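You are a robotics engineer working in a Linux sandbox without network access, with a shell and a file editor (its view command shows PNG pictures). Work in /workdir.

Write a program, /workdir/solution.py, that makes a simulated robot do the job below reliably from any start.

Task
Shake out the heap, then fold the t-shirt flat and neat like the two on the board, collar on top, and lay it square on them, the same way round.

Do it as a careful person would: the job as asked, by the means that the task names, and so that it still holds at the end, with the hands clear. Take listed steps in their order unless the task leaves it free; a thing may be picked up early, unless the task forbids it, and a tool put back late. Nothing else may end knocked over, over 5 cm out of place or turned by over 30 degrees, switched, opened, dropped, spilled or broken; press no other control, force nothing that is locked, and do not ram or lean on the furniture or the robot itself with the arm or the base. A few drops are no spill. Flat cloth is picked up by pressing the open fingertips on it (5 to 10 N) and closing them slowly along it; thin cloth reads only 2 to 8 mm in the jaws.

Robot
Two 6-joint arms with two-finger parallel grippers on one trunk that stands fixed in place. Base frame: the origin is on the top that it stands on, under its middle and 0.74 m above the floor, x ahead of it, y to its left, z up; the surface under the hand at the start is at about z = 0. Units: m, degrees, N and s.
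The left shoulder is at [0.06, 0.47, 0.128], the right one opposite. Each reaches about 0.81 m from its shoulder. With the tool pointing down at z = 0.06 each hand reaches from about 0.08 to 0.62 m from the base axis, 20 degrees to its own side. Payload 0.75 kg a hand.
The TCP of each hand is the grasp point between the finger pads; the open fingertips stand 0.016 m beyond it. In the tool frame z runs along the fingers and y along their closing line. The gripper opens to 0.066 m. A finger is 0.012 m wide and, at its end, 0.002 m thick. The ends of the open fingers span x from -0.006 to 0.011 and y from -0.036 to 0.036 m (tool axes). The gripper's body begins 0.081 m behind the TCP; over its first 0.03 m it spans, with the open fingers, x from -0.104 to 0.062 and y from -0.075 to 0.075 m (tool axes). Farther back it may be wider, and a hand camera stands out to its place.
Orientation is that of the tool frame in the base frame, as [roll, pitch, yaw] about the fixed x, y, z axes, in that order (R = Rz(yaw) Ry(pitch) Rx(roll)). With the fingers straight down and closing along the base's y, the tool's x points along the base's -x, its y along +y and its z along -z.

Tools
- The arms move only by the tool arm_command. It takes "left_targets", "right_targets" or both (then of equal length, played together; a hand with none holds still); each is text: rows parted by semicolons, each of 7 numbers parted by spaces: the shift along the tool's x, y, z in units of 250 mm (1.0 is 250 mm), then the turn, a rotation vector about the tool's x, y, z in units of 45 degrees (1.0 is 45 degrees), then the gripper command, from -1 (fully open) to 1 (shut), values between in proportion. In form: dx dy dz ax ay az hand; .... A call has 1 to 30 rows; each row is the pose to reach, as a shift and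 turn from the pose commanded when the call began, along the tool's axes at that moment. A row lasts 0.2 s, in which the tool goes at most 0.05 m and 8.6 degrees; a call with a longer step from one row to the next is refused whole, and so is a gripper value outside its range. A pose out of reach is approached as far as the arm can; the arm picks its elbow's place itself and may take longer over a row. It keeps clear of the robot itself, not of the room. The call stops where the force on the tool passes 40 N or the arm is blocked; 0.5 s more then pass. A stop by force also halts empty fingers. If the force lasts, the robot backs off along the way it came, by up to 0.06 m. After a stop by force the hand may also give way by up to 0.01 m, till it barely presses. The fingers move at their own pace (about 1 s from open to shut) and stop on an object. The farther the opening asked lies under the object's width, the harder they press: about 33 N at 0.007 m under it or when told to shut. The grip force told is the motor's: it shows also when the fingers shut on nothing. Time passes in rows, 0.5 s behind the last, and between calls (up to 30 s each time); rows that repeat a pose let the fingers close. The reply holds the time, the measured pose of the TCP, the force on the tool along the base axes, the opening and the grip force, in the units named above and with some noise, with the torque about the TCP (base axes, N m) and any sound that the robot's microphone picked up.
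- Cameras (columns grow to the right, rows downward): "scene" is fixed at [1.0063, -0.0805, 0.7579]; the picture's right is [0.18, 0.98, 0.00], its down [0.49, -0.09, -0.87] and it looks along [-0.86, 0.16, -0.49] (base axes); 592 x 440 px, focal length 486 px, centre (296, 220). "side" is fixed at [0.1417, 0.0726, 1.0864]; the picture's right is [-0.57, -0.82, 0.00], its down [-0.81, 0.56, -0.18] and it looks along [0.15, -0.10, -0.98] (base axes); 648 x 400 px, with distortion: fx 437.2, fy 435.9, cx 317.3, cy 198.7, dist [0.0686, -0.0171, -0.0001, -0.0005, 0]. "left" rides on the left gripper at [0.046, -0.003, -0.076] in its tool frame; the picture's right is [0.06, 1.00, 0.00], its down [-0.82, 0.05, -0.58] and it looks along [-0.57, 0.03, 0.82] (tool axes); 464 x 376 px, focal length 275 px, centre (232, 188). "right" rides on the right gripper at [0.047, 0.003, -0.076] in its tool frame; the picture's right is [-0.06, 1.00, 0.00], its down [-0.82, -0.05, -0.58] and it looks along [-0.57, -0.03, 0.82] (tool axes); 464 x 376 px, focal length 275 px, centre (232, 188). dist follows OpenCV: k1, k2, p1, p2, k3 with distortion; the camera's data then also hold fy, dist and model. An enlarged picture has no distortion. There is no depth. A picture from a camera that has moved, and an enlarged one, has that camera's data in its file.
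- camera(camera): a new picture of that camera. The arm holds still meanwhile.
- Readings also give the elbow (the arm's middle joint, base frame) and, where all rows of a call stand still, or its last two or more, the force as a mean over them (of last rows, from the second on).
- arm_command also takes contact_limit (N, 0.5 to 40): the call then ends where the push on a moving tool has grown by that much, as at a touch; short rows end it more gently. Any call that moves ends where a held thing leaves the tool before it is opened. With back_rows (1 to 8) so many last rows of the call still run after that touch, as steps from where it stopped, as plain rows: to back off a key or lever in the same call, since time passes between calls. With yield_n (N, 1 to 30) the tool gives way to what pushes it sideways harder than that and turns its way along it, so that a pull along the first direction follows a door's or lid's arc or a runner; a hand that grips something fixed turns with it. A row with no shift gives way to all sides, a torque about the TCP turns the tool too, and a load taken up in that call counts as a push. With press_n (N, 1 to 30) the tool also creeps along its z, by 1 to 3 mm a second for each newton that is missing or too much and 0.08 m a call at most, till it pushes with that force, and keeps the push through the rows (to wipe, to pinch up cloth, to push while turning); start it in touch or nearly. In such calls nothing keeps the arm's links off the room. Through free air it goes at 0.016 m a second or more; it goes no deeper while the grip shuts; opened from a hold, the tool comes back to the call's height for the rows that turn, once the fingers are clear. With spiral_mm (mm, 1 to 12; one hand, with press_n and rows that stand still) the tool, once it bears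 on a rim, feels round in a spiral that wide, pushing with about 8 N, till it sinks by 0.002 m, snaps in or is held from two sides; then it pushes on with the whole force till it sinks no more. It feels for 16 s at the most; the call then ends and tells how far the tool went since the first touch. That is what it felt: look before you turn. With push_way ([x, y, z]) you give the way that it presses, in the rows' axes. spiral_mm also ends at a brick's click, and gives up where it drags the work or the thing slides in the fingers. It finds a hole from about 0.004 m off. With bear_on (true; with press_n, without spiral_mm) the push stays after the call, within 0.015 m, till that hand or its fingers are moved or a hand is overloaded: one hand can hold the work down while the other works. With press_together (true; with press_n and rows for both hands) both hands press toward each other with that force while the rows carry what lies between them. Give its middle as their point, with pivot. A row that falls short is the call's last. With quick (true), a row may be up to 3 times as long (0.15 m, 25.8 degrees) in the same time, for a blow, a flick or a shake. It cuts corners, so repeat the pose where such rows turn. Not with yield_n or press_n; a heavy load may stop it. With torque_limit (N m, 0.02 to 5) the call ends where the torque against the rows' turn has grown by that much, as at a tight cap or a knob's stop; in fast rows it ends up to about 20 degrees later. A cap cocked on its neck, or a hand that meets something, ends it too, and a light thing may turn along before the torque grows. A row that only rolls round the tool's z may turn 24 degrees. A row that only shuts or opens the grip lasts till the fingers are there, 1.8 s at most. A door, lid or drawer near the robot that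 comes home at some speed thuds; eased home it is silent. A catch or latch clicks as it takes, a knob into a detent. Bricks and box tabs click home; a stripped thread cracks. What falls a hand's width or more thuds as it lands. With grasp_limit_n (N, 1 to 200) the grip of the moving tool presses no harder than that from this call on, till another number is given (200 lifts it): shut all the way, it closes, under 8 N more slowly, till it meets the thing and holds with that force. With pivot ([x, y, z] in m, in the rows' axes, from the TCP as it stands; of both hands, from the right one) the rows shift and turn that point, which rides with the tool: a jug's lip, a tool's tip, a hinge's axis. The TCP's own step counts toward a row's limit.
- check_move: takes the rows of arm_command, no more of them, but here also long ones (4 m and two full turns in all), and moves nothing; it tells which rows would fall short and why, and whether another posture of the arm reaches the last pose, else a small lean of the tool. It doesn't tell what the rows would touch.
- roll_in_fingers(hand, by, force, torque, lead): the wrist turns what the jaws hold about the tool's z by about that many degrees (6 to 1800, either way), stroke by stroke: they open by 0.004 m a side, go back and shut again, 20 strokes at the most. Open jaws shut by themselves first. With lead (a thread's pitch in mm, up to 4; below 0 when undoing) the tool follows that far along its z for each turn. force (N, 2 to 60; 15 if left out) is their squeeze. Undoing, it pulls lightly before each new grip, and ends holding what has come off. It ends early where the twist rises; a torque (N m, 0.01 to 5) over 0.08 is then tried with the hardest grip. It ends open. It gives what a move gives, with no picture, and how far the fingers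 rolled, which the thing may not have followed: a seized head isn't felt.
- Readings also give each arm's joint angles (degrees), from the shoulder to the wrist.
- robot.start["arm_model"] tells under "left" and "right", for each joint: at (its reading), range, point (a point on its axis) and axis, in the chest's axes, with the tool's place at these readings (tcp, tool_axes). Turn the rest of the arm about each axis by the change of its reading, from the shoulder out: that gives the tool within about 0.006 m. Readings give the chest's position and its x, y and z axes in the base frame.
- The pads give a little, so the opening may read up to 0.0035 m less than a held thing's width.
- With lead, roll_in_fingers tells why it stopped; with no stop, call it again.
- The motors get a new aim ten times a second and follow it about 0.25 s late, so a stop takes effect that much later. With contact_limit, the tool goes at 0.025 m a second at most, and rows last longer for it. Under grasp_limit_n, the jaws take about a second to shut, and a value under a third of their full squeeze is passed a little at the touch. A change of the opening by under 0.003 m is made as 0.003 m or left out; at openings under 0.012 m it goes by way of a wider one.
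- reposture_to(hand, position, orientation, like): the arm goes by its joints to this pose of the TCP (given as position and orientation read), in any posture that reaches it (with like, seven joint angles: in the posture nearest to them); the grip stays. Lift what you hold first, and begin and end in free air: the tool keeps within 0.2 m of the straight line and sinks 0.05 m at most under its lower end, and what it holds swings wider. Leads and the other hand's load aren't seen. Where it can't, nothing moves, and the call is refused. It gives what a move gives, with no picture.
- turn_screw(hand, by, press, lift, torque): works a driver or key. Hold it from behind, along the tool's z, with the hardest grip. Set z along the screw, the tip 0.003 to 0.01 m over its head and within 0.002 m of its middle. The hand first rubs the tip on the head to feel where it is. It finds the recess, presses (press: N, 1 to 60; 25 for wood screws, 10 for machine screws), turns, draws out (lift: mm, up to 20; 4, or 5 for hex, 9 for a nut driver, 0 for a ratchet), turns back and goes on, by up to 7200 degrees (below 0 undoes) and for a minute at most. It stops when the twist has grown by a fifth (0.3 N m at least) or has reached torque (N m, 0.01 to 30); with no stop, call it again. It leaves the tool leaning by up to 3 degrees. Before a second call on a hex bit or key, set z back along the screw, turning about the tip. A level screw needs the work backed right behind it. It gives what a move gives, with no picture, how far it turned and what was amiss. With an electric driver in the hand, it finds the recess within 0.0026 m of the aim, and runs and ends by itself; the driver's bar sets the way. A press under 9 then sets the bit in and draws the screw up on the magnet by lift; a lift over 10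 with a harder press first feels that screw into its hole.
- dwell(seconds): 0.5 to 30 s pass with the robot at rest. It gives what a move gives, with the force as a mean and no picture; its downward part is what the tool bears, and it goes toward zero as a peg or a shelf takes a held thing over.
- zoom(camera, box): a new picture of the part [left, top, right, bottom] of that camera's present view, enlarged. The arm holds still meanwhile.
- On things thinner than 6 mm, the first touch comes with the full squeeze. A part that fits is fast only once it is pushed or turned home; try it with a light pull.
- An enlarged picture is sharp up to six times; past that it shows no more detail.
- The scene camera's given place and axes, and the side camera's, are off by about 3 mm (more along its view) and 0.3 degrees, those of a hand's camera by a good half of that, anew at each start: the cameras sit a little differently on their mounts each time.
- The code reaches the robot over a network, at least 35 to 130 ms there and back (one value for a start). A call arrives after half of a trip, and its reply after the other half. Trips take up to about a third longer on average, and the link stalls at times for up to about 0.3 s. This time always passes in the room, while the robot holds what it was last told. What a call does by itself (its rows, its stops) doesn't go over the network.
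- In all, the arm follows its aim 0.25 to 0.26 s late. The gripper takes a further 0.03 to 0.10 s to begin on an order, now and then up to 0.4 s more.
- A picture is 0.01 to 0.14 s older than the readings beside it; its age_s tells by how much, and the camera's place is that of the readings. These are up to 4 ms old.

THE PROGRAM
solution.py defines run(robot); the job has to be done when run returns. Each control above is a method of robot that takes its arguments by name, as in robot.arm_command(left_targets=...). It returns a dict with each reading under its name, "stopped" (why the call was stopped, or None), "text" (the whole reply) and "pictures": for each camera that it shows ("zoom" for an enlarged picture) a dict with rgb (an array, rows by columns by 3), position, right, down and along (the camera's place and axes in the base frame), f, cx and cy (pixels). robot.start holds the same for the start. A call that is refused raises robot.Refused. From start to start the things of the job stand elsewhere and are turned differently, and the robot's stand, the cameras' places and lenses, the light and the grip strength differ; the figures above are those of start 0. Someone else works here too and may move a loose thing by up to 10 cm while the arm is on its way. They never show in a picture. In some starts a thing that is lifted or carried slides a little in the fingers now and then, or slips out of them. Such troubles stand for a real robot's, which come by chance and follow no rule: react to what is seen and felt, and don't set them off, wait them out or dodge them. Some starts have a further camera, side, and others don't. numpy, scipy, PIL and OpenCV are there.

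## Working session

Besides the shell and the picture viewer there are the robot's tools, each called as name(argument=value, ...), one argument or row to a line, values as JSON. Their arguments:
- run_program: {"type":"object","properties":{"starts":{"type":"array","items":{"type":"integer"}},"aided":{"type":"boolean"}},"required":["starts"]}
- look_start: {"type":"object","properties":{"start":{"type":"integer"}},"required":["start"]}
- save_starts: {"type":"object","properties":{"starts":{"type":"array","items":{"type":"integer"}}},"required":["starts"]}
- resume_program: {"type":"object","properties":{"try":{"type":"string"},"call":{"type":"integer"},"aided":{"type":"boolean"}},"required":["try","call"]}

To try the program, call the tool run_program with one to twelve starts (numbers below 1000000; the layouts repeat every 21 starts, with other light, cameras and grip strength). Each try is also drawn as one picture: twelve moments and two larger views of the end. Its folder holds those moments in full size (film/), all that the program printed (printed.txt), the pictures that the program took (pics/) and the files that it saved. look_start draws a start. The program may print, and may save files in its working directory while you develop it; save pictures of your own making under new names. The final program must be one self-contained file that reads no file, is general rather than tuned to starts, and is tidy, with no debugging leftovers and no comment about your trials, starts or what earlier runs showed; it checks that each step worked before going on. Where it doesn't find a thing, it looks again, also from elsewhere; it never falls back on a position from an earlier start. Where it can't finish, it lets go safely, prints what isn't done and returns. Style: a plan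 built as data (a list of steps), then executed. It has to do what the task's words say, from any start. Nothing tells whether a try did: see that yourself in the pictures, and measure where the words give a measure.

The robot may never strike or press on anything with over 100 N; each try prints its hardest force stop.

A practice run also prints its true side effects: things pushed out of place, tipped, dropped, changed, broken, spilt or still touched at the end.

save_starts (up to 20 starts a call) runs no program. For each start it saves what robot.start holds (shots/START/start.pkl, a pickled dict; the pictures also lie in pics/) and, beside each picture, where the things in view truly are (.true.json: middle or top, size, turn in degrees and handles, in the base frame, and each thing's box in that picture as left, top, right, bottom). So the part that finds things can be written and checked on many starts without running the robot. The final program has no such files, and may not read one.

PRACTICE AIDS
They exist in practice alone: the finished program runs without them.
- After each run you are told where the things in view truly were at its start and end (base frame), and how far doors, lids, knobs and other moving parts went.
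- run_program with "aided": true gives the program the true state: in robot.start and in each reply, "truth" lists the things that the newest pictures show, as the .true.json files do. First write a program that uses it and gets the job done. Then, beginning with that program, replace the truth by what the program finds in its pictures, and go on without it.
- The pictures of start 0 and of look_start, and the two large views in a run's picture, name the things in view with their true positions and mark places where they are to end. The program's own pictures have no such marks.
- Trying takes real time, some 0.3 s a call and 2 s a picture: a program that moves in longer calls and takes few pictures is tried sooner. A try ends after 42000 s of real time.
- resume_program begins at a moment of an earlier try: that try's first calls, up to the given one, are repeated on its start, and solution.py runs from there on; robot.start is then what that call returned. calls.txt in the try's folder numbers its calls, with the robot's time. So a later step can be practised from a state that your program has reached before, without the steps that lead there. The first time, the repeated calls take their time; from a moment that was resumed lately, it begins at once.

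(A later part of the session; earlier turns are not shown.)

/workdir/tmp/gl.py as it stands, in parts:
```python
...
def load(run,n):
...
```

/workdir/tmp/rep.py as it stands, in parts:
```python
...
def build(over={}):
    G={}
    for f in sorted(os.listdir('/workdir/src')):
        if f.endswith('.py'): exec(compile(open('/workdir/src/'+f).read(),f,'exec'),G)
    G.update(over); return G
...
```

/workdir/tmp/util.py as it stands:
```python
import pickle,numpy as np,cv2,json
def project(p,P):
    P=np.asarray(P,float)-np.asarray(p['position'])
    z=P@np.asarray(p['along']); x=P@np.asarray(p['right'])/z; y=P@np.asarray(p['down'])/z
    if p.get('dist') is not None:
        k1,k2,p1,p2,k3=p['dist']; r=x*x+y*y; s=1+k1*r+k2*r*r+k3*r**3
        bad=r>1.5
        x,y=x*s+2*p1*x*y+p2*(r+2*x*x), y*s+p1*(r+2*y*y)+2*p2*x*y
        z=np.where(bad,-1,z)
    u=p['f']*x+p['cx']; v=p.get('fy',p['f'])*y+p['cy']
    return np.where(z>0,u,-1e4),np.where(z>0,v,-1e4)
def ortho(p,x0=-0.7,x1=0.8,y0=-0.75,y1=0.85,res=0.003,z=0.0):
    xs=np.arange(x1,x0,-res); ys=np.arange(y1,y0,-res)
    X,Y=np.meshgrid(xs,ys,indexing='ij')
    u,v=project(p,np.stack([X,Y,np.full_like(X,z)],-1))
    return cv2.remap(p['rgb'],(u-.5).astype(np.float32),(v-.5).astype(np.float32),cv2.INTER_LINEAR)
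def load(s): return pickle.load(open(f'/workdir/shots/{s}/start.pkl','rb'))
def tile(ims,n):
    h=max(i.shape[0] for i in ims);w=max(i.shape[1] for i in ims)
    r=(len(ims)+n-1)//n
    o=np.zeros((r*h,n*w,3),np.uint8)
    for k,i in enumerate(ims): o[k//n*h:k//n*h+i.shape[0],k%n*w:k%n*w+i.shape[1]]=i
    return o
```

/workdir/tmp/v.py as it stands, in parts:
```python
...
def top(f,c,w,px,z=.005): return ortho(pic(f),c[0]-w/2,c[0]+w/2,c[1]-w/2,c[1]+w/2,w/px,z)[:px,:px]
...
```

```bash
cd /workdir; cat src/f_board.py src/g_job.py
```

```text
SHOWN, TAPER = np.array([0.205, 0.231]), 0.06  # the pile's outline, which narrows toward its lower end
STEPS = np.arange(14) * 0.015  # how far a stroke has gone
DRIFT = 0.12  # a stroke may go astray by that share of its length
DRAG_FORCE, GYRATION = 7, 0.155  # friction holds the board back as if at that radius


class Glimpse:
    """The pile as a camera shows it near where it is expected: the rays to its outline and the places of its print."""

    def __init__(self, sight, tint, expected, margin, fingertips=None):
        self.eye, self.pivot = sight.eye, fingertips
        searched = sight.seen & sight.behind(expected, margin)
        red = sight.coloured(tint) & searched
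        self.cloth = largest(closed(red, 0.012), red)
        require(area(self.cloth) > 0.008, 'the pile is not seen')
        self.marks = GRID[(depth_in(self.cloth) > 0.008) & (sight.light > -0.45) & (sight.strength < 0.2)]
        edge = outline(self.cloth)[::2]
        fingers = grown(depth_in((sight.light < -0.75) & (sight.strength < 0.25)) > 0.018, 0.022)
        hidden = ~searched | (~sight.clear if fingertips is None else fingers)
        self.rays = raised(edge[~lookup(grown(hidden, 0.006), edge)], sight.height) - sight.eye

    def places(self, height, tilt=(0, 0, 0)):
        """Where the rays meet a level. A hand is turned by an unknown tilt about its fingertips."""
        eye, rays = self.eye, self.rays
        if self.pivot is not None:
            turn = Rotation.from_rotvec(tilt)
            eye, rays = self.pivot + turn.apply(eye - self.pivot), turn.apply(rays)
        return eye[:2] + rays[:, :2] * ((height - eye[2]) / rays[:, 2:])

    def rough_frame(self):
        """The print lies toward the hem."""
        require(len(self.marks) > 20, 'the way round of the pile is not seen')
        middle, _, angle = cv2.minAreaRect(GRID[self.cloth].astype(np.float32))
        away = bearing(middle - self.marks.mean(0))
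        return Frame(middle, away + wrap(angle - away, 90))


def outside(glimpses, pile, top, size=SHOWN, tilt=(0, 0, 0)):
    """How far each ray passes outside the pile, along s and along t, at the level where it comes closest."""
    levels = [np.vstack([glimpse.places(height, tilt) for glimpse in glimpses]) for height in np.linspace(0.018, top - 0.01, 3)]
    local = pile.local(levels)
    off = abs(local) - size / 2 + np.maximum(-local[..., 1:], 0) * (TAPER, 0)
    return off[off.max(2).argmin(0), np.arange(off.shape[1])]


def fit_pile(glimpses, guess, top):
    """The pile's frame that agrees best with the glimpses."""
    def off(values):
        return outside(glimpses, Frame(values[:2], values[2]), top, values[3:5], values[5:])

    def misses(values):
        return np.r_[off(values).max(1), (values[3:5] - SHOWN).repeat(20) * 0.3, values[5:] * 0.1]

    require(sum(len(glimpse.rays) for glimpse in glimpses) > 40, 'the pile is not seen')
    values = [*guess.origin, guess.angle, *SHOWN, 0, 0, 0]
    for loss in ('soft_l1', 'cauchy'):
        values = optimize.least_squares(misses, values, loss=loss, f_scale=0.003, x_scale=[1, 1, 300, 1, 1, 3, 3, 3]).x
    fitting = (abs(off(values)) < 0.006) & (off(values) < 0.006).all(1, keepdims=True)
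    require(fitting.any(1).mean() > 0.5 and fitting.sum(0).min() > 20, 'the pile is not made out')
    return Frame(values[:2], values[2])


class Strokes:
    """The ways to drag the board with one hand. A stroke takes a hitch some way, both in the board's own axes, and so
    moves the board along an arc. Places are complex here: t - is."""

    def __init__(self):
        s, t, self.ways = np.transpose([(s, t, way) for s, t in lattice(0.065, 0.08, 0.07) for way in range(0, 360, 15)])
        self.hitches, way = t - 1j * s, np.exp(1j * np.radians(self.ways))
        rates = (self.hitches.conj() * way).imag / (GYRATION ** 2 + abs(self.hitches) ** 2)
        self.turns = rates[:, None] * STEPS
        self.shifts = (way - 1j * rates * self.hitches)[:, None] * STEPS * np.exp(0.5j * self.turns) * np.sinc(self.turns / 2 / np.pi)

    def frames(self, start, kind, steps):
        shifts = self.shifts[kind, :steps + 1]
        return [Frame(start.place((-shift.imag, shift.real)), start.angle + np.degrees(turn)) for shift, turn in zip(shifts, self.turns[kind])]

    def search(self, start, goal, discs):
        """The first strokes (kind, steps) of the best ways to the goal that keep the board off the discs (x, y, radius)."""
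        places, angles, costs = np.array([complex(*start.origin)]), np.radians([start.angle]), np.zeros(1)
        firsts, found = None, []
        for _ in range(4):
            places = places[:, None, None] + np.exp(1j * angles)[:, None, None] * self.shifts
            angles = angles[:, None, None] + self.turns
            facing = np.exp(1j * angles)
            hand = places + facing * self.hitches[:, None]
            lack = np.maximum(abs(abs(hand - complex(*SHOULDER['left'][:2])) - 0.38) - 0.18, 0) + np.maximum(0.11 - abs(hand + 0.01), 0)
            for x, y, radius in discs:
                local = (complex(x, y) - places) / facing
                gap = np.hypot(np.maximum(abs(local.real) - BOARD[1] / 2, 0), np.maximum(abs(local.imag) - BOARD[0] / 2, 0))
                lack += np.maximum(radius + DRIFT * STEPS - gap, 0)
            costs = (costs[:, None, None] + 0.02 + 0.1 * STEPS + 4 * lack.cumsum(2) + (STEPS == 0)).ravel()
            places, angles = places.ravel(), angles.ravel()
            left = np.hypot(abs(places - complex(*goal.origin)), 0.1 * wrap(angles - np.radians(goal.angle), 2 * np.pi))
            best = np.argsort(costs + left)[:30000]
            cells = np.rint(np.column_stack([places[best].real, places[best].imag, 0.25 * angles[best]]) / 0.015)
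            best = best[np.sort(np.unique(cells, axis=0, return_index=True)[1])[:600000 // self.turns.size]]
            firsts = best if firsts is None else firsts[best // self.turns.size]
            places, angles, costs = places[best], angles[best], costs[best]
            found += zip(costs + 3 * left[best], firsts)
        return [divmod(first, len(STEPS)) for first in dict.fromkeys(first for _, first in sorted(found))]


class Board:
    """Finds the board with the pile, and slides it about with the left hand. Only that hand reaches it where it belongs."""

    def __init__(self, arms, eyes, hands):
        self.arms, self.eyes, self.hands = arms, eyes, hands
        self.home, self.top, self.strokes = None, PILE_TOP, Strokes()

    def glimpse(self, expected, margin, back, height):
        """Look at a place with the left hand's camera, from nearer its shoulder."""
        back = min(back, distance(expected.origin, SHOULDER['left'][:2]) - 0.21)
        spot = Frame(expected.origin, azimuth('left', expected.origin)).place((0, -back))
        tilt = max(bearing((height + 0.045, back + 0.046)) - 47, -22)
        there = {'left': pose(raised(spot, height), tilt=tilt, opening=JAWS)}
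        self.arms.move(*self.hands.release(['left']), leg(there, 0.5, swing=True), leg(there, rows=2))
        return Glimpse(self.eyes.sight('left', PILE_TOP - 0.005), self.eyes.tint, expected, margin, self.arms.measured('left')[:3])

    def from_afar(self, expected, margin):
        """The glimpses of the fixed cameras."""
        self.hands.park()
        glimpses = []
        for camera in self.eyes.cameras:
            with contextlib.suppress(Trouble):
                glimpses.append(Glimpse(self.eyes.sight(camera, PILE_TOP - 0.005), self.eyes.tint, expected, margin))
        return glimpses

    def locate(self, expected, margin=0.05):
        """Find the pile near where it is expected: with the fixed cameras and, if they do not make it out, the hand's as well."""
        glimpses = self.from_afar(expected, margin)
        with contextlib.suppress(Trouble):
            return self.eyes.note_pile(fit_pile(glimpses, expected, self.top))
        glimpses += [self.glimpse(expected, margin + 0.03, *view) for view in ((0.2, 0.27), (0.1, 0.27), (0.2, 0.13))]
        self.eyes.note_pile(fit_pile(glimpses, expected, self.top))

    def find(self):
        """Find the pile afresh: first where it was, or where the fixed cameras saw other cloth, then all round behind the mast."""
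        seen = sorted((GRID[blob].mean(0) for blob in blobs(self.eyes.elsewhere & grown(self.eyes.top, 0.1), 0.004)), key=np.linalg.norm)
        guesses = [place for place in seen if distance(place, SHOULDER['left'][:2]) < 0.65][:1]
        guesses += [SHOULDER['left'][:2] + 0.45 * heading(angle) for angle in (-135, -165, -110)]
        for guess in ([self.eyes.pile.origin] if self.eyes.pile else []) + guesses:
            with contextlib.suppress(Trouble):
                middle = GRID[self.glimpse(Frame(guess, 0), 0.15, 0.2, 0.27).cloth].mean(0)
                return self.locate(self.glimpse(Frame(middle, 0), 0.12, 0.2, 0.27).rough_frame())
        raise Trouble('the pile is not found')

    def handling(self, kind, frames):
        """The hand's poses for a stroke."""
        hitch, height = self.strokes.hitches[kind], PILE_TOP - 0.008
        ways, leans = np.transpose(list(itertools.product(range(0, 360, 45), (0, -15, 15))))
        poses = np.stack([standing('left', raised(frame.place((-hitch.imag, hitch.real)), height), frame.angle + ways, leans, PINCH)
                          for frame in frames], 1)
        gaps = clearance('left', poses.reshape(-1, 7), []).reshape(len(poses), -1).min(1)
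        best = np.argmin(60 * np.maximum(0.025 - gaps, 0) + abs(leans) / 25 + (poses[:, :, ROLL] ** 2).max(1) / 130 ** 2)
        require(gaps[best] > 0.004, 'the hand has no room')
        return poses[best]

    def stroke(self, poses):
        """Press the fingertips on the pile till they sink no more, and take it along."""
        above, near = ({'left': changed(poses[0], z=self.top + height)} for height in (0.11, 0.03))
        self.arms.move(*self.hands.release(['left']), leg(above, 0.6, swing=True), leg(near, 0.3))
        poses[:, :2] += self.arms.aim['left'][:2] - self.arms.measured('left')[:2]
        poses[:, Z] = self.top + 0.004
        for _ in range(4):
            self.arms.move(leg({'left': poses[0]}, 0.1), leg({'left': poses[0]}, rows=4), press_n=DRAG_FORCE)
            sunk, poses[:, Z] = poses[0, Z] - self.arms.aim['left'][Z], self.arms.aim['left'][Z]
            if sunk < 0.004:
                break
        self.arms.move(*(leg({'left': p}, 0.1) for p in poses[1:]), leg({'left': poses[-1]}), press_n=DRAG_FORCE)

    def is_at(self, goal, shift, turn):
        return distance(self.eyes.pile.origin, goal.origin) < shift and abs(wrap(self.eyes.pile.angle - goal.angle)) < turn

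    def bring(self, goal, shift, turn, cloth=()):
        """Slide the board till it is that near the goal, looking after each stroke. It keeps off the robot and the cloth."""
        discs = [(0, 0, MAST[0][2] + 0.004), (*SHOULDER['left'][:2], 0.118)] + [(*place, 0.008) for place in cloth]
        for _ in range(9):
            if self.is_at(goal, shift, turn):
                return
            for kind, steps in self.strokes.search(self.eyes.pile, goal, discs)[:30]:
                frames = self.strokes.frames(self.eyes.pile, kind, steps)
                with contextlib.suppress(Trouble):
                    poses = self.handling(kind, frames)
                    break
            else:
                raise Trouble('there is no way to move the board')
            self.stroke(poses)
            self.locate(frames[-1])
        require(self.is_at(goal, shift, turn), 'the board does not get to its place')
HEAP_TOP, HEAP_AREA = 0.09, 0.05
BACK = (-0.05, 0.125), (0, 0.06)
HELD, REHELD, RETRIES = SIDE_FOLD, 0.08, 0
TURN_HEIGHT, GATHER, END_Z = 0.093, 0.025, 0.022  # the hands turn back at that height over the pile, and end there
STRETCH, LEAN_BACK, HANG = 0.006, 18, 0.26
FAR_END, CUFF_COST, SIDE_DROP = 0.14, 2, 0.01


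def cheapest_of(plan, choices, complaint='there is no way to take hold of the shirt'):
    """Of the choices that can be planned, the plan that costs least. A plan begins with its cost."""
    plans = []
    for choice in choices:
        with contextlib.suppress(Trouble):
            plans.append(plan(*choice))
    require(plans, complaint)
    return min(plans, key=lambda plan: plan[0])


class Job:
    """The steps of the job. Each checks its result and raises Trouble if it falls short."""

    def __init__(self, robot):
        self.arms = Arms(robot)
        self.eyes = Eyes(robot, self.arms)
        self.hands = Hands(self.arms, self.eyes)
        self.board = Board(self.arms, self.eyes, self.hands)
        self.tried = []

    def look(self, height=0.005):
        self.hands.park()
        self.view = self.eyes.look(height)
        return self.view

    def survey(self):
        self.hands.park()
        self.eyes.survey()
        self.sites = Sites(self.eyes)
        self.berth, self.pocket = self.sites.berth(), self.sites.pocket()

    def pick_up(self):
        """Take a heap by its top. Take a shirt that lies lower, or a heap that was missed, by a corner."""
        def plan(hand, tip, surface):
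            poses, cost = self.hands.pinches({hand: (tip.grip, tip.inward)}, surface=surface)
            tries = sum(distance(place, tip.grip) < 0.04 for place in self.tried)
            return cost / 10 - tip.boldness + tries + distance(tip.grip, SHOULDER[hand][:2]), poses, tip

        if len(self.tried) % 3 == 0 and area(self.look(HEAP_TOP / 2).cloth) < HEAP_AREA:
            top = GRID.reshape(-1, 2)[depth_in(self.view.cloth).argmax()]
            choices = itertools.product(HANDS, [Tip(top, (0, 0))], [HEAP_TOP])
        else:
            choices = itertools.product(HANDS, tips(self.look()), [0])
        _, poses, tip = cheapest_of(plan, choices)
        self.tried.append(tip.grip)
        self.hands.pinch(poses, self.view)

    def trail(self, length):
        """Shake the shirt in one hand and trail it along the table. It hangs about that long."""
        self.hands.park([other(self.holder)])
        self.tail = lane = self.sites.lane(self.holder, length)
        self.hands.hoist({self.holder: raised(lane.place((0, length - 0.1)), length + 0.13)})
        self.hands.carry([stop({self.holder: raised(lane.place((0, length)), length + 0.03)}, 0.4),
                          stop({self.holder: raised(lane.origin, 0.07)}, 0.3)])
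        self.view = self.eyes.look()

    def shake_out(self):
        """Pick the shirt up, unless it still hangs from a hand, and shake it; then shake it by the corner that hung lowest."""
        if not any(self.arms.aim[hand][Z] > 0.12 for hand in self.hands.holding()):
            self.pick_up()
        self.holder = self.hands.holding()[0]
        self.trail(0.33 if len(self.tried) == 1 else 0.46)
        self.regrip(self.holder)
        self.trail(0.48)

    def regrip(self, keeper):
        """Take the corner that trails farthest, at best while the keeper holds on."""
        def plan(kept, tip):
            free, held, far = other(kept), self.arms.aim[kept][:2], self.tail.local(tip.place)[1]
            require(far > 0.08 and distance(tip.grip, held) > 0.15 and lookup(self.eyes.room, tip.grip) > 0, 'no corner trails')
            turn = wrap(125 - bearing(tip.grip - held) + 180 * (free == 'right'))
            poses, cost = self.hands.pinches({free: (tip.grip, tip.inward)}, turn=turn, kept=[kept])
            return cost / 20 - tip.boldness - 2 * far + 0.3 * (kept != keeper), free, poses

        _, self.holder, poses = cheapest_of(plan, itertools.product(self.hands.holding(), tips(self.view)))
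        self.hands.pinch(poses, self.view)

    def lay(self, landing, width, drop, rises=(0, 0), tail=1):
        """Hang the shirt from both hands, that far apart and each higher by its rise, shake it, and draw it onto the table.
        It hangs that far down, must not touch too soon, and trails from the landing along t or, with a tail of -1, against it."""
        def aloft(height):
            shifts = itertools.product(np.arange(-0.1, 0.11, 0.02), np.arange(0, 0.3, 0.01), (0, -12, -24))
            for aside, short, turn in sorted(shifts, key=lambda shift: np.abs(shift) @ (1.5, 1, 0.002)):
                frame = Frame(landing.place((aside, tail * (0.42 - short))), landing.angle + turn)
                there = abreast(frame, width, 0, np.add(height, rises))
                reached = all(distance(p, SHOULDER[hand]) < 0.76 and distance(p[:2], SHOULDER[hand][:2]) > 0.23 for hand, p in there.items())
                ahead = frame.local((0, 0))[1] < -0.035
                if reached and ahead and lookup(self.eyes.sweep, frame.place(lattice(0.15, 0.01, 0.05))).min() > -0.025:
                    return there, 0.42 - short
            raise Trouble('there is no room to hang the shirt')

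        self.hands.hoist(aloft(max(drop + 0.04, 0.47))[0])
        start, travel = aloft(drop + 0.02)
        above = abreast(landing, width, 0, np.add(max(drop - 1.05 * travel, 0.06), rises))
        ends = abreast(landing, width, np.multiply(rises, -0.5 * tail), 0.03 + np.add(rises, 0.025) * (tail < 0))
        self.hands.carry([stop(start, 0.3, line_turn(self.arms.aim, start)), stop(above, 0.25, line_turn(start, above)), stop(ends, 0.2)])
        self.tail, self.unseen = landing, landing.local(GRID)[..., 1] * tail < 0.02

    def spread(self):
        """Change grips, corner by corner, till the shirt lies open."""
        for kept in ('left', 'left', 'right', 'left', 'right'):
            self.regrip(kept)
            width = min(round(distance(self.arms.aim['left'][:3], self.arms.aim['right'][:3]), 2), 0.52)
            self.lay(self.sites.landing(width), width, 0.37 if width > 0.42 else 0.49)
            self.view = self.eyes.look()
            self.shirt = Shirt(self.view, None, self.unseen)
            if self.shirt.is_open():
                return
        raise Trouble('the shirt does not open')

    def hold(self, places, way, ends, leeway=90, kept=()):
        """The cost and the pinches of taking the shirt at each hand's place, closing that way, to bring them to their ends."""
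        require(all(lookup(self.eyes.room, place) > 0.005 for place in places.values()), 'those places are not on the free table')
        turn = line_turn({hand: self.arms.aim[hand] for hand in kept} | places, ends)
        require(abs(turn) < 125, 'the arms would cross')
        poses, cost = self.hands.pinches({hand: (place, way) for hand, place in places.items()}, ends, turn, leeway, kept=kept)
        return cost, poses

    def by_side(self, side, upper, kept=()):
        """Plan to take one side by the hem and an upper grip, and to lay the shirt out so that the other ends flat by the mast."""
        grips = zip(HANDS, (HEM_GRIP, upper), (0.08, 0.025 if upper is CUFF_GRIP else 0.05))
        places = {hand: self.shirt.grip(side, pattern, within) for hand, pattern, within in grips if hand not in kept}
        s, t = np.transpose([HEM_GRIP, upper])
        landing = Frame(self.berth.place((-FAR_END, t.mean())), self.berth.angle + 90)
        cost, poses = self.hold(places, self.shirt.axes[0], abreast(landing, np.ptp(t), 0, 0), kept=kept)
        cost += 15 * (self.shirt.face_up == (side > 0)) + CUFF_COST * (upper is CUFF_GRIP)
        return cost, poses, self.berth, (landing, np.ptp(t), s[0] + SIDE + SIDE_DROP, s - s[0], -1)

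    def by_hem(self, side):
        """Plan to lay the shirt out from its hem, with the corner on that side in the left hand."""
        width = 2 * HEM_GRIP[0]
        landing = self.sites.landing(width)
        places = {hand: self.shirt.grip(corner, HEM_GRIP, 0.08) for hand, corner in zip(HANDS, (side, -side))}
        cost, poses = self.hold(places, self.shirt.axes[1], abreast(landing, width, 0, 0))
        return cost + 30 + 3 * (self.shirt.face_up == (side < 0)), poses, Frame(landing.place((0, 0.17)), landing.angle), (landing, width, 0.43)

    def by_held_cuff(self):
        """Plan to lay the shirt out from the side whose cuff the right hand still holds."""
        left, right = (self.shirt.local(self.arms.aim[hand][:2]) for hand in HANDS)
        side = np.sign(right[0])
        require(len(self.hands.holding()) == 2 and distance(right, CUFF_GRIP * (side, 1)) < 0.14, 'no cuff is held')
        return self.by_side(side, CUFF_GRIP, HANDS if distance(left, HEM_GRIP * (side, 1)) < 0.15 else ['right'])

    def by_middle(self, slack=0):
        """The line of the cross fold and the pinches at its ends, if the shirt lies flat and face up."""
        def plan(*insets):
            places = {hand: shirt.place((s, t)) for hand, s in zip(HANDS, (far + insets[0], near - insets[1]))}
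            cost, poses = self.hold(places, shirt.axes[1], abreast(self.pocket, 2 * SIDE, 0, 0), 0)
            return cost + 40 * sum(insets), Frame(shirt.place((0, t)), shirt.angle), poses

        shirt = self.shirt
        require(shirt.face_up, 'the shirt lies face down')
        hem, top = borders(self.view, shirt, 1, (-0.07, 0.07))
        t = (hem + top).mean() / 2 + COLLAR - LENGTH
        far, near = np.median(borders(self.view, shirt, 0, t - np.arange(0.02, 0.08, 0.01)), 1).clip(-SIDE, SIDE)
        require(min(top - hem) > 0.41 - slack and near - far > 0.305 - slack and shirt.lacking < 0.06 + slack, 'the shirt does not lie flat')
        return cheapest_of(plan, itertools.product((0.022, 0.036, 0.05), repeat=2))[1:]

    def lay_afresh(self, plan):
        _, poses, expected, how = plan
        if poses:
            self.hands.pinch(poses, self.view)
        self.lay(*how)
        self.shirt = expected

    def ready(self):
        """Lay the shirt out afresh till it lies face up and can be taken by its middle."""
        choices = [(Job.by_side, *choice) for choice in itertools.product((-1, 1), (SHOULDER_GRIP, CUFF_GRIP))]
        choices += [(Job.by_hem, -1), (Job.by_hem, 1)]
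        plan = None
        with contextlib.suppress(Trouble):
            plan = self.by_held_cuff()
        for attempt in range(6):
            if plan:
                self.lay_afresh(plan)
            self.shirt = Shirt(self.look(), self.shirt, self.unseen)
            require(self.shirt.is_open(), 'the shirt does not lie open')
            with contextlib.suppress(Trouble):
                return self.by_middle(0.008 * max(attempt - 1, 0))
            plan = cheapest_of(lambda way, *choice: way(self, *choice), choices)
        raise Trouble('the shirt does not come to lie face up')

    def fold_across(self):
        """Hang the shirt from its middle and draw it down with the hem half underneath."""
        def across(frame, t, z):
            return abreast(Frame(frame.place((grips.mean(), 0)), frame.angle), np.ptp(grips) + STRETCH, t, z)

        fold, poses = self.ready()
        self.hands.pinch(poses, self.view)
        grips, back = fold.local([poses[hand][:2] for hand in HANDS])[:, 0], LEAN_BACK * self.pocket.axes[1]
        self.hands.carry([stop(across(fold, 0, HANG), 0.2), stop(across(self.pocket, RUN_UP, HANG), 0.2, wrap(self.pocket.angle - fold.angle))])
        self.hands.carry([stop(across(self.pocket, RUN_UP, 0.235), 0.15), stop(across(self.pocket, 0.05, 0.05), 0.15, point=back),
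                          stop(across(self.pocket, 0, 0.025), 0.1, point=back)], exact=True)
        self.piece = self.pocket
        self.measure_piece()

    def measure_piece(self):
        """Find the doubled shirt: the frame at the middle of its fold, and its length."""
        view, piece = self.look(0.008), self.piece
        shirt = Shirt(view, Frame(piece.place((0, LENGTH - COLLAR)), piece.angle), piece.local(GRID)[..., 1] < 0.02)
        lines = np.arange(-0.06, 0.121, 0.01)
        slope, fold = np.polyfit(lines, borders(view, shirt, 1, lines)[0], 1)
        self.length = borders(view, shirt, 1, (-0.06, 0.06))[1].mean() - fold
        self.piece = Frame(shirt.place((0, fold)), shirt.angle + np.degrees(slope) / 2)
        require(shirt.face_up and shirt.lacking < 0.12 and shirt.stray < 0.04, 'the shirt is not doubled flat')
        require(abs(self.length - FOLDED[1]) < 0.02 and abs(slope) < 0.12, 'the shirt is not doubled square')

    def fetch(self):
        """Bring the board to where both hands reach it."""
        self.board.find()
        self.board.home = self.board.home or self.eyes.pile
        edge = outline(self.view.cloth)[::10]
        self.board.bring(BAY, 0.018, 8, edge[distance(edge, BAY.origin) < 0.22])

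    def lay_on_pile(self, piece, held, surface, view):
        """Hang the doubled shirt from a line that far to the right of its middle, and lay it to and fro on the pile."""
        def over(s, z):
            return lengthwise(pile, s, FOLD_GRIPS - self.length / 2 + (-STRETCH / 4, STRETCH / 4), PILE_TOP + z)

        def plan(*signs):
            targets = {hand: (place, sign * piece.axes[0]) for (hand, place), sign in zip(grips.items(), signs)}
            poses, cost = self.hands.pinches(targets, leeway=45, surface=surface, flips=[0])
            return cost + self.hands.route(lift + forth + back, poses)[1], poses

        pile, grips = self.eyes.pile, lengthwise(piece, held, FOLD_GRIPS, 0)
        lift = [stop(lengthwise(piece, 0.07, FOLD_GRIPS, 0.2), 0.25), stop(lengthwise(piece, 0.05, FOLD_GRIPS, 0.46), 0.25),
                stop(over(0.08, 0.42), 0.2, wrap(pile.angle - piece.angle))]
        forth = [stop(over(0.08, held + 0.267), 0.15), stop(over(-SIDE_FOLD, held + TURN_HEIGHT), 0.15)]
        back = [stop(over(s, z), 0.15) for s, z in (*BACK, (held - GATHER, END_Z))]
        self.hands.pinch(cheapest_of(plan, itertools.product((1, -1), repeat=2))[1], view)
        self.hands.carry(lift)
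        self.board.top = PILE_TOP + THICKNESS
        self.hands.carry(forth, exact=True)
        self.hands.carry(back, exact=True)

    def fold_sides(self):
        """Fold both sides under as the shirt is laid on the pile. If it does not lie neatly, take it up and lay it again."""
        self.measure_piece()
        self.lay_on_pile(self.piece, HELD, 0, self.view)
        for _ in range(RETRIES):
            self.inspect()
            pile = self.eyes.pile
            self.lay_on_pile(Frame(pile.place((0, -self.length / 2)), pile.angle), REHELD, PILE_TOP + 0.006, None)
        self.inspect()

    def inspect(self):
        """See that the shirt lies on the pile with nothing sticking out."""
        glimpses = self.board.from_afar(self.eyes.pile, 0.1)
        require(glimpses, 'the pile is not seen')
        self.jutting = outside(glimpses, self.eyes.pile, self.board.top).max(1)

    def put_back(self):
        self.board.bring(self.board.home, 0.025, 15)


# The steps: what each does, how, and the step to go back to if it goes wrong.
PLAN = [('look the table over', Job.survey, 0),
        ('shake out the heap', Job.shake_out, 1),
        ('spread the shirt', Job.spread, 1),
        ('fold the shirt across', Job.fold_across, 1),
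        ('fetch the board', Job.fetch, 4),
        ('fold the sides under on the pile', Job.fold_sides, 6),
        ('put the board back', Job.put_back, 6)]
SETBACKS = 14


def run(robot):
    job, index, setbacks = Job(robot), 0, 0
    while index < len(PLAN) and setbacks <= SETBACKS:
        name, step, fallback = PLAN[index]
        try:
            step(job)
            index += 1
        except Trouble as trouble:
            print(f'Could not {name}: {trouble}.')
            setbacks += 1
            if not isinstance(trouble, Miss) or step is Job.spread:
                index = fallback
    with contextlib.suppress(Trouble):
        job.hands.park()
    print('Not done: ' + ', '.join(name for name, *_ in PLAN[index:]) + '.' if index < len(PLAN) else 'Done.')
```

```bash
cd /workdir; cat tmp/rep.py tmp/mkset.py; cat dev/shim.py; cat dev/build.py
```

```text
"""offline replay of saved pictures through src/: Rep(run).at(n) then use .eyes"""
from v import *
cv2.setNumThreads(1)
def build(over={}):
    G={}
    for f in sorted(os.listdir('/workdir/src')):
        if f.endswith('.py'): exec(compile(open('/workdir/src/'+f).read(),f,'exec'),G)
    G.update(over); return G
class Rep:
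    def __init__(s,G,run,survey=True):
        s.G,s.run=G,run; s.poses={}; s.aims={}; s.truth={}; cur={h:G['PARK'][h].copy() for h in G['HANDS']}; aim=dict(cur); n=0; s.where={}
        for l in open(f'/workdir/runs/{run}/log.txt'):
            m=re.match(r'\[(\d+) t=([\d.]+) .*?\] (\S+) (\S*)',l)
            if m: n=int(m[1]); s.poses[n]=cur=dict(cur); s.aims[n]=aim=dict(aim); s.where[n]=m[4]
            if 'TRUTH' in l: s.truth[n]=json.loads(l.split('TRUTH')[1])
            m=re.match(r'\s+([lr]) aim=(\[.*?\]) (\[.*?\]) got=(\[.*?\]) (\[.*?\])',l)
            if m: h='left' if m[1]=='l' else 'right'; cur[h]=np.array(eval(m[4])+eval(m[5])+[0]); aim[h]=np.array(eval(m[2])+eval(m[3])+[0])
        if os.path.exists(f'/workdir/runs/{run}/my002_side.png'): s.files={c[0]:(c[1],c[4]) for c in calls(run)}
        else:
            import rv; s.files={c[0]:(c[1],c[4]) for c in rv.calls(run)}
        s.start={'pictures':{'side':0,'scene':0}}; s.room=[]; s.eyes=G['Eyes'](s,s)
        if survey: s.at(min(s.files)); s.eyes.survey()
    def at(s,n): s.n=n; s.aim=s.aims[n]; return s
    def measured(s,h): return s.poses[s.n][h]
    def camera(s,camera):
        n=next(k for k in sorted(s.files) if k>=s.n and s.files[k][0]==camera); p=pic(s.files[n][1])
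        return {'pictures':{camera:{k:(np.array(v) if isinstance(v,list) else v) for k,v in p.items()}}}
from rep import *
import pickle
G=build(); out=[]
for run in sorted(os.listdir('/workdir/runs')):
    if run[:3] not in sys.argv[2:]: continue
    R=Rep(G,run)
    for n,(cam,f) in R.files.items():
        if cam=='side' and R.where[n].startswith(('spread/look','spread/sight')) and max(R.aims[n][h][2] for h in G['HANDS'])<.1:
            try: v=R.at(n).eyes.look()
            except G['Trouble']: continue
            out.append(dict(run=run,n=n,cloth=v.cloth,bare=v.bare,marks=v.marks,table=v.table,aim=R.aim,got=R.poses[n],truth=R.truth.get(n+1) or R.truth.get(n-1),file=f,room=R.eyes.room.astype('f2')))
pickle.dump(out,open(sys.argv[1],'wb')); print(len(out))


# ---- development shim
import json, sys, time, traceback
_run, _LOG, _T0 = run, open('log.txt', 'w'), time.time()
def say(*a): print(*a, file=_LOG, flush=True)
def r3(v, n=3): return np.round(np.asarray(v, float), n).tolist()
class TimeUp(BaseException): pass
class Logged:
    def __init__(s, robot):
        s.r, s.start, s.Refused, s.n, s.cpu, s.t, s.last = robot, robot.start, robot.Refused, 0, time.process_time(), 0, robot.start
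    def __getattr__(s, name):
        def call(**k):
            if time.time() - _T0 > CAP * 60 and not FINISHING[0]: raise TimeUp()
            cpu = time.process_time() - s.cpu; s.n += 1
            try: r = getattr(s.r, name)(**k)
            except s.Refused as e: s.n -= 1; say('REFUSED', name, e); raise
            finally: s.cpu = time.process_time()
            s.t = r.get('time_s', s.t); s.last = r
            where = '/'.join(f.name for f in traceback.extract_stack()[:-1] if f.name not in ('run', 'call', 'send', 'move', '<module>', 'w', '<listcomp>', 'co2', 'p2'))
            where = where.split('/')[-3:]
            o = f"[{s.n} t={s.t:.1f} w={time.time()-_T0:.0f} cpu={cpu:.2f}] {name} {'/'.join(where)} " + ' '.join(f'{a}={v.count(";")+1 if a.endswith("targets") else v}' for a, v in k.items())
            for cam, p in (r.get('pictures') or {}).items() if name in ('camera', 'zoom') else ():
                cam = cam if name == 'camera' else 'z' + k['camera']
                cv2.imwrite(f'my{s.n:03d}_{cam}.png', p['rgb'][..., ::-1]); json.dump({a: np.asarray(v).tolist() for a, v in p.items() if a != 'rgb'}, open(f'my{s.n:03d}_{cam}.json', 'w'))
            if r.get('stopped'): o += f" STOP={r['stopped']}"
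            for h in HANDS:
                if h + '_targets' in k:
                    o += f"\n     {h[0]} p={r[h+'_position']} o={r[h+'_orientation']} F={r[h+'_contact_force']} op={r[h+'_opening']} gf={r[h+'_grip_force']} q={[round(q) for q in r[h+'_joint angles']]}"
            if name == 'arm_command':
                extra = [l for l in r['text'].splitlines() if not l.startswith(('left_', 'right_', 'time_s', 'chest')) and l.strip()]
                if extra: o += '\n     TEXT ' + ' | '.join(extra)[:400]
            say(o)
            for t in r.get('truth') or []:
                if t['name'].endswith('t-shirt') and 'own_corners' in t and (name not in ('camera', 'zoom') or k['camera'] != 'side'):
                    say('     TRUTH', json.dumps({a: t.get(a) for a in ('own_corners', 'neck', 'top_z', 'lies_open')}))
            return r
        return call
FINISHING = [False]
def run(robot):
    G = globals()
    c = robot.start['pictures']['scene']['position'] if 'scene' in robot.start.get('pictures', {}) else (0, 0)
    V = VARIANTS.get((round(float(c[0]), 3), round(float(c[1]), 3)), {}); G.update(V); say('variant', V); print('variant', V)
    R = Logged(robot)
    for t in robot.start.get('truth') or []: say('START', t)
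    def snap():
        if SNAP: R.camera(camera='scene')
    def after(cls, name, fn):
        old = getattr(cls, name)
        def w(self, *a, **k):
            o = old(self, *a, **k); fn(self, o, *a); return o
        setattr(cls, name, w)
    def sent(self, o, rows, options):
        for h, p in rows.items(): say(f'     {h[0]} aim={r3(p[-1,:3])} {r3(p[-1,3:6],0)} got={r3(self.measured(h)[:3])} {r3(self.measured(h)[3:6],0)}')
    after(Arms, 'send', sent)
    after(Hands, 'hoist', lambda *a: snap())
    def closeup(cam, points):
        P = robot.start['pictures'].get(cam)
        if P is None or not SNAP: return
        u, v = project(P, np.asarray(points, float)); h, w = P['rgb'].shape[:2]
        box = [int(max(u.min(), 0)), int(max(v.min(), 0)), int(min(u.max(), w - 1)), int(min(v.max(), h - 1))]
        if box[2] - box[0] > 20 and box[3] - box[1] > 20:
            with contextlib.suppress(R.Refused): R.zoom(camera=cam, box=box)
    def carried(self, o, *a):
        if sys._getframe(2).f_code.co_name in ('lay', 'trail'): return
        P = [self.arms.aim[h][:3] for h in HANDS]
        closeup('scene', [p * (1, 1, k) + (x, y, 0.05 * k) for p in P for k in (0, 1) for x in (-.16, .16) for y in (-.12, .12)])
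    after(Hands, 'carry', carried)
    def portrait(s, *a):
        p = s.eyes.pile
        for cam in ('side', 'scene'): closeup(cam, [raised(c, z) for c in corners(p, BOARD + 0.08) for z in (0, 0.09)])
        if SNAP:
            with contextlib.suppress(Trouble): s.board.glimpse(p, 0.1, 0.1, 0.27)
            for t in R.last.get('truth') or []: say('  NOW', t)
    after(Job, 'inspect', portrait); after(Job, 'put_back', portrait)
    after(Job, 'measure_piece', lambda s, o: closeup('side', [raised(s.piece.place((a, b)), 0) for a in (-.3, .3) for b in (-.04, .29)]))
    after(Shirt, '__init__', lambda s, o, *a: say(f'  SHIRT n={R.n} o={r3(s.origin)} a={s.angle:.1f} up={s.face_up} shown={s.shown:.2f} lack={s.lacking:.2f} cov={s.covered:.2f} stray={s.stray:.2f} open={s.is_open()}'))
    after(Job, 'survey', lambda s, o: say('  SITES', *[f'{r3(f.origin)} {f.angle}' for f in (s.berth, s.pocket)]))
    co = G['cheapest_of']
    def co2(plan, choices, *m):
        why = []
        def p2(*c):
            tag = ','.join(str(getattr(a, '__name__', a)) for a in c if not isinstance(a, Tip))
            try: o = plan(*c); why.append((round(float(o[0]), 1), tag)); return o
            except Trouble as e: why.append((999, tag + ' ' + str(e)[-12:])); raise
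        try: return co(p2, choices, *m)
        finally: say('  CHOICE', sys._getframe(1).f_code.co_name, sorted(why)[:6])
    G['cheapest_of'] = co2
    def piled(s, o, p):
        if TRUE and 'truth' in R.last and not any('board' in t['name'] for t in R.last['truth']): sys._getframe(2).f_locals['self'].glimpse(p, 0.1, 0.2, 0.27)
        T = sorted((t for t in R.last.get('truth') or [] if 'own_corners' not in t and 'tub' not in t['name']), key=lambda t: -t['centre'][2])
        say(f'  PILE n={R.n} {r3(p.origin)} {p.angle:.1f}', *[f"| {t['name'][:1]} {r3((p.origin - t['centre'][:2]) * 1000, 0)} {wrap(p.angle - t['yaw'] - 90):.0f}" for t in T])
    after(Eyes, 'note_pile', piled)
    after(Board, 'handling', lambda s, o, k, fr: say(f'  STROKE ({-s.strokes.hitches[k].imag:.2f},{s.strokes.hitches[k].real:.2f}) {s.strokes.ways[k]:.0f}x{len(fr)-1} -> {r3(fr[-1].origin)} {fr[-1].angle:.1f}'))
    bo = G['borders']
    def bo2(v, f, axis, lines):
        o = bo(v, f, axis, lines); say(f'  BORDERS n={R.n} axis={axis} {r3(np.asarray(o)[:, ::max(len(lines) // 3, 1)])}'); return o
    G['borders'] = bo2
    after(Job, 'measure_piece', lambda s, o: say(f'  PIECE {r3(s.piece.origin)} {s.piece.angle:.1f} length={s.length:.3f}'))
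    after(Job, 'inspect', lambda s, o: say(f'  JUT {r3(np.percentile(s.jutting, (5, 50, 90, 98)))}'))
    req = G['require']
    def soft(c, m):
        if not c and sys._getframe(1).f_code.co_name in SOFT: say('  SOFT', m); print('soft:', m)
        else: req(c, m)
    G['require'] = soft
    def staged(name, fn):
        def w(job):
            say(f'== {name} t={R.t:.0f} n={R.n}')
            try: fn(job)
            except Trouble as e:
                say('  TROUBLE', e, '/'.join(f'{f.name}:{f.lineno}' for f in traceback.extract_tb(e.__traceback__)[1:])); print(f't={R.t:.0f} n={R.n}', end=' '); snap(); raise
        return w
    for i, (name, fn, *rest) in enumerate(PLAN):
        w = staged(name, fn); setattr(Job, fn.__name__, staged(name, getattr(Job, fn.__name__))); PLAN[i] = (name, getattr(Job, fn.__name__), *rest)
    try: _run(R)
    except TimeUp: print('TIME UP'); say('TIME UP')
    except Exception: say(traceback.format_exc()); print(traceback.format_exc()[-600:])
    FINISHING[0] = True
    for cam in robot.start['pictures']:
        if cam in ('side', 'scene'): R.camera(camera=cam)
    print(f't={R.t:.0f} calls={R.n} wall={(time.time()-_T0)/60:.0f} min')
"""python dev/build.py final | dev CAP=.. SOFT=.. [start:K=V,K=V ...]"""
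import sys,os,pickle
src='\n\n\n'.join(open('/workdir/src/'+f).read().strip('\n') for f in sorted(os.listdir('/workdir/src')) if f.endswith('.py'))+'\n'
if sys.argv[1]!='final':
    o=dict(CAP=150,SOFT=(),SNAP=True,TRUE=False); V={}
    for a in sys.argv[2:]:
        if a.split(':')[0].isdigit():
            n,v=a.split(':',1); c=pickle.load(open(f'/workdir/shots/{n}/start.pkl','rb'))['pictures']['scene']['position']
            V[round(float(c[0]),3),round(float(c[1]),3)]=eval(f'dict({v})')
        else: k,v=a.split('=',1); o[k]=eval(v)
    src+=open('/workdir/dev/shim.py').read()+''.join(f'{k} = {v!r}\n' for k,v in o.items())+f'VARIANTS = {V!r}\n'
open('/workdir/solution.py','w').write(src); compile(src,'solution.py','exec'); print(len(src.splitlines()),'lines')
```

```bash
cd /workdir/tmp; cat v.py lays.py; ls ../runs | grep -E '^008' | tr '\n' ' '; grep -E 'camera' ../runs/008_start7/log.txt | head -8 | cut -c1-120
```

```text
"""v.py 016/28:lo-hi[,n..] ... [cams=side,zside] [px= n= w= c= z=]  : pictures of a run (myNNN files); side/zside as top views"""
import sys,glob,os,re,json
from util import *
def pic(f):
    d=json.load(open(f[:-4]+'.json')); d['rgb']=cv2.imread(f)[...,::-1].copy(); return d
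def calls(run):
    W={}
    for l in open(f'/workdir/runs/{run}/log.txt'):
        m=re.match(r'\[(\d+) t=([\d.]+) .*?\] (?:camera|zoom) (\S*) ',l)
        if m: W[int(m[1])]=(m[3],float(m[2]))
    out=[]
    for f in sorted(glob.glob(f'/workdir/runs/{run}/my*.png')):
        n,cam=os.path.basename(f)[2:-4].split('_'); out.append((int(n),cam,*W.get(int(n),('',0)),f))
    return out
def top(f,c,w,px,z=.005): return ortho(pic(f),c[0]-w/2,c[0]+w/2,c[1]-w/2,c[1]+w/2,w/px,z)[:px,:px]
def crop(f,P,w,px):
    p=pic(f); P=np.array(P); u,v=project(p,P[None]); h=p['f']*w/2/np.linalg.norm(np.array(p['position'])-P)
    return cv2.warpAffine(p['rgb'],np.array([[px/2/h,0,px/2-u[0]*px/2/h],[0,px/2/h,px/2-v[0]*px/2/h]]),(px,px),flags=cv2.INTER_CUBIC)
def fit(a,px):
    k=px/max(a.shape[:2]); a=cv2.resize(a,None,fx=k,fy=k,interpolation=cv2.INTER_AREA); o=np.zeros((px,px,3),'u1'); o[:a.shape[0],:a.shape[1]]=a[:px,:px]; return o
if __name__=='__main__':
    kw=dict(px=220,n=8,w=.7,c=(.15,.08),z=.005,g=.8,raw=0,row=1); ims=[]; cams=None
    for a in sys.argv[1:]:
        if a.startswith('cams='): cams=a[5:].split(',')
        elif '=' in a: k,v=a.split('='); kw[k]=eval(v)
    px=kw['px']
    for a in [a for a in sys.argv[1:] if '=' not in a]:
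        r,*ns=a.split(':'); r=r.replace('/','_start'); want=set(); exact=set()
        for x in (ns[0].split(',') if ns else ['0-999']):
            if '-' in x: lo,hi=map(int,x.split('-')); want|=set(range(lo,hi+1))
            else: exact.add(int(x))
        C=calls(r)
        for i,(n,cam,where,t,f) in enumerate(C):
            if n not in exact:
                if n not in want: continue
                if cams:
                    if ('snap' if cam=='scene' and 'snap' in where else cam) not in cams or 'has_moved' in where: continue
                elif 'has_moved' in where or (cam=='scene' and 'snap' not in where): continue
            if cam=='side' and not kw['raw']:
                im=top(f,kw['c'],kw['w'],px,kw['z'])
                if i+1<len(C) and C[i+1][1]=='scene': im=np.where(im.sum(2,keepdims=True)>0,im,top(C[i+1][4],kw['c'],kw['w'],px,kw['z']))
            elif cam=='scene' and not kw['raw']: im=crop(f,[.2,.08,.27],.9,px) if 'snap' in where else crop(f,[*kw['c'],kw['z']],kw['w'],px)
            else: im=fit(pic(f)['rgb'],px)
            im=(255*(im/255.)**kw['g']).astype('u1').copy(); cv2.putText(im,f"{r.split('start')[1]}:{n} {where.split('/')[0][-9:]} {t:.0f}",(2,11),0,.38,(0,255,255),1); ims.append(im)
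        while kw['row'] and len(ims)%kw['n']: ims.append(np.zeros((1,1,3),np.uint8))
    cv2.imwrite('/workdir/tmp/o.png',tile(ims,kw['n'])[...,::-1]); print(len(ims))
"""dataset of SHIRT fits in a run; draws them"""
from v import *
def records(run):
    out=[]; truth=None; choice=''; hands={}; where=''; ops={}
    for l in open(f'/workdir/runs/{run}/log.txt'):
        if 'TRUTH' in l: truth=json.loads(l.split('TRUTH')[1])
        m=re.match(r'\[(\d+) t=([\d.]+) .*?\] camera (\S*)',l)
        if m: where=m[3]
        m=re.match(r'\s+([lr]) aim=(\[.*?\]) .*got=(\[.*?\])',l)
        if m: hands[m[1]]=np.array(eval(m[3]))
        if 'CHOICE ready' in l:
            m=re.search(r"\[\(([\d.]+), '(.*?)'",l,re.S); choice=m[2].replace('by_','').replace('[0.245 0.12 ]','C').replace('[0.15  0.168]','S')[:12] if m else '?'
        if l.startswith('== fold the shirt'): choice='held'
        m=re.match(r'  SHIRT n=(\d+) o=(\[.*?\]) a=(\S+) up=(\w+) shown=(\S+) lack=(\S+) cov=(\S+) stray=(\S+) open=(\w+)',l)
        if m:
            out.append(dict(run=run,n=int(m[1]),o=np.array(eval(m[2])),a=float(m[3]),up=m[4]=='True',q=[float(m[i]) for i in(5,6,7,8)],open=m[9]=='True',truth=truth,hands=dict(hands),
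                            kind='spread' if where.startswith('spread') else 'piece' if 'measure' in where else 'ready',choice=choice)); 
    return out
PAT=np.array([(0,-.22),(.168,-.22),(.168,.06),(.212,.035),(.265,.135),(.168,.185),(.054,.22),(0,.2)]); PAT=np.vstack([PAT,PAT[::-1]*(-1,1)])
def draw(r,px=240,c=(.19,.1),w=.66,fit=True):
    d=f"/workdir/runs/{r['run']}/"; a=top(d+f"my{r['n']-1:03d}_side.png",c,w,px); a=np.where(a.sum(2,keepdims=True)>0,a,top(d+f"my{r['n']:03d}_scene.png",c,w,px))
    a=(255*(a/255.)**.8).astype('u1').copy(); to=lambda q:(int((c[1]+w/2-q[1])/w*px),int((c[0]+w/2-q[0])/w*px))
    if fit:
        an=np.radians(r['a']); T=np.array([np.cos(an),np.sin(an)]); S=np.array([T[1],-T[0]])
        cv2.polylines(a,[np.array([to(r['o']+s*S+t*T) for s,t in PAT])],True,(0,255,0) if r['open'] else (90,90,255),1)
    for q,col in zip(r['truth']['own_corners']+[r['truth']['neck']],[(0,255,255),(0,120,255),(255,255,0),(255,150,0),(255,255,255)]): cv2.circle(a,to(q),3,col,-1)
    cv2.putText(a,f"{r['run'].split('start')[1]}:{r['n']} {r['choice'] if r['kind']=='ready' else ''} {r['truth']['lies_open']}",(2,px-4),0,.42,(0,0,160),1)
    return a
if __name__=='__main__':
    R=[r for s in sys.argv[3:] for r in records(f'{sys.argv[1]}_start{s}') if r['kind']==sys.argv[2]]
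    if sys.argv[2]=='ready': R=[r for r in R if r['hands']['l'][2]>.2 and (r['choice']!='held' or os.environ.get('ALL'))]
    cv2.imwrite('o.png',tile([draw(r,int(os.environ.get('PX',240)),fit=not os.environ.get('NOFIT')) for r in R],int(os.environ.get('N',8)))[...,::-1]); print(len(R))
008_start0 008_start1 008_start2 008_start21 008_start22 008_start23 008_start28 008_start3 008_start4 008_start6 008_start7 008_start8 [2 t=0.8 w=4 cpu=0.00] camera survey/survey/sight camera=side
[3 t=0.8 w=6 cpu=0.06] camera survey/survey/sight camera=scene
[4 t=0.8 w=17 cpu=2.57] camera look/look/sight camera=side
[5 t=0.8 w=18 cpu=0.04] camera look/look/sight camera=scene
[7 t=5.6 w=30 cpu=0.00] camera has_moved/look/sight camera=side
[8 t=5.6 w=38 cpu=0.05] camera has_moved/look/sight camera=scene
[11 t=16.1 w=606 cpu=0.00] camera trail/<lambda>/snap camera=scene
[13 t=18.6 w=702 cpu=0.00] camera trail/look/sight camera=side
```

```bash
cd /workdir/tmp; sed -i "s#('spread/look','spread/sight')#('spread/look','spread/sight','lay/look')#" mkset.py; grep -hE 'camera' ../runs/008_start7/log.txt | awk '{print $6}' | sort | uniq -c; timeout 550 python mkset.py set2.pkl 008 016; PX=190 N=10 NOFIT=1 python lays.py 016 spread 21 22 23 24 25 26 27 28 29 31 33 39
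```

```text
      2 _run_module_as_main/_run_code
      8 find_pile/glimpse/sight
      1 fold_across/<lambda>/snap
      1 fold_first_side/<lambda>/snap
      1 fold_second_side/<lambda>/snap
     12 has_moved/look/sight
      4 lay/<lambda>/snap
      8 lay/look/sight
     18 look/look/sight
      1 stack/<lambda>/snap
      2 survey/survey/sight
      2 trail/<lambda>/snap
      4 trail/look/sight
144Traceback (most recent call last):
  File "/workdir/tmp/lays.py", line 30, in <module>
    R=[r for s in sys.argv[3:] for r in records(f'{sys.argv[1]}_start{s}') if r['kind']==sys.argv[2]]
                                        ~~~~~~~^^^^^^^^^^^^^^^^^^^^^^^^^^^
  File "/workdir/tmp/lays.py", line 5, in records
    for l in open(f'/workdir/runs/{run}/log.txt'):
             ~~~~^^^^^^^^^^^^^^^^^^^^^^^^^^^^^^^^
FileNotFoundError: [Errno 2] No such file or directory: '/workdir/runs/016_start24/log.txt'
```

```bash
cd /workdir/tmp; ls ../runs | grep ^016 | tr '\n' ' '; cat > ds.py <<'E'
from rep import *
import pickle
G=build(); D=pickle.load(open('set2.pkl','rb'))
def label(d):
    t=d['truth']
    if not t: return '??'
    P=np.array(t['own_corners']+[t['neck']]); o=''
    for h in G['HANDS']:
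        e=np.linalg.norm(P[:,:2]-d['got'][h][:2],axis=1); k=e.argmin(); o+=('HhCcN'[k] if e[k]<.06 else '-')
    return o
def image(d,px=190,c=(.19,.1),w=.7):
    f=d['file']; a=top(f,c,w,px); a=(255*(a/255.)**.8).astype('u1').copy(); to=lambda q:(int((c[1]+w/2-q[1])/w*px),int((c[0]+w/2-q[0])/w*px))
    if d['truth']:
        for q,col in zip(d['truth']['own_corners']+[d['truth']['neck']],[(0,255,255),(0,120,255),(255,255,0),(255,150,0),(255,255,255)]): cv2.circle(a,to(q),3,col,-1)
    for h in G['HANDS']: cv2.drawMarker(a,to(d['got'][h]),(0,255,0),cv2.MARKER_CROSS,8)
    return a,to
def width(d): return np.linalg.norm(d['got']['left'][:2]-d['got']['right'][:2])
if __name__=='__main__':
    from collections import Counter
    print(D[0]['truth']); print(Counter(label(d) for d in D))
    seq={}
    for d in D: seq.setdefault(d['run'],[]).append(f"{label(d)}{width(d)*100:.0f}")
    for k,v in seq.items(): print(k,*v)
E
python ds.py
```

```text
016_start21 016_start22 016_start23 016_start25 016_start26 016_start27 016_start28 016_start29 016_start31 016_start33 016_start36 016_start39 {'own_corners': [[0.247, 0.01, 0.002], [0.143, -0.138, 0.008], [0.211, 0.065, 0.005], [0.042, 0.257, 0.008]], 'neck': [0.042, 0.242, 0.032], 'top_z': 0.058, 'lies_open': 0.37}
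Counter({'Cc': 15, 'hH': 10, 'hc': 9, 'cH': 9, 'NH': 8, 'Ch': 8, 'Nh': 7, 'hN': 7, 'HN': 7, 'cC': 7, 'c-': 7, 'Hc': 7, 'CH': 6, 'HC': 6, 'C-': 5, 'ch': 5, '-c': 4, '-H': 4, 'Nc': 3, 'Hh': 3, 'CN': 2, 'hC': 2, 'H-': 1, 'N-': 1, '-C': 1})
008_start0 Nh41 NH31 hH25 hN37 CN26 CH42 Ch32
008_start1 Ch36 hc38 hN43 HN38 cC40
008_start2 NH39 Nc21 cC41 HN39 HC46
008_start21 Cc40 Ch26 Nh33 c-42 cH32 hH27 Hc36
008_start22 Cc42 Cc39 hN38 hc34 Hc37
008_start23 Nh43 NH40 hH24 c-40 cH38 C-38 Cc43 Hc32 c-36
008_start28 cC41 cH30 hH24 -c40 -H33 cH29 ch45 C-26 hH24 Hc38
008_start3 Nh44 NH41 hH24 CH41 Ch31 Hh24 Nh44 NH41
008_start4 Cc43 Ch32 hH25 Hc34
008_start6 c-40 cH29 hH29 hc45 C-36 Cc43 hN41 hc28
008_start7 ch38 cH31 hH25 Hc37
008_start8 CH44 Ch32 Hh20 HC38 cC41
016_start21 c-40 -H41 Cc31 HN39
016_start22 NH41 Nc25 hc38 hN37 CN26 Cc42 H-37 HC46 hC35
016_start23 N-42 Nh33 NH37 -H25 hc35 C-30 HN37 HC44
016_start25 Cc46 HN34 HC43 cC48 Cc46 HN37 Hh25
016_start26 CH40 Cc39 Hc18 Cc29
016_start27 hc44 Cc41 hN42 hC29 cC42 HC40
016_start28 -c44
016_start29 ch42 cH29 -H42 -c36 hc42 hc45
016_start31 Cc38
016_start33 c-41 cH28 CH37 Ch30 Nh23 -c39 ch39 cC36
016_start36 C-41 Ch34 ch47 -C40 HN40 hN38 hH25 NH41 Nc28
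016_start39 c-38 cH29 CH40 Cc37
```

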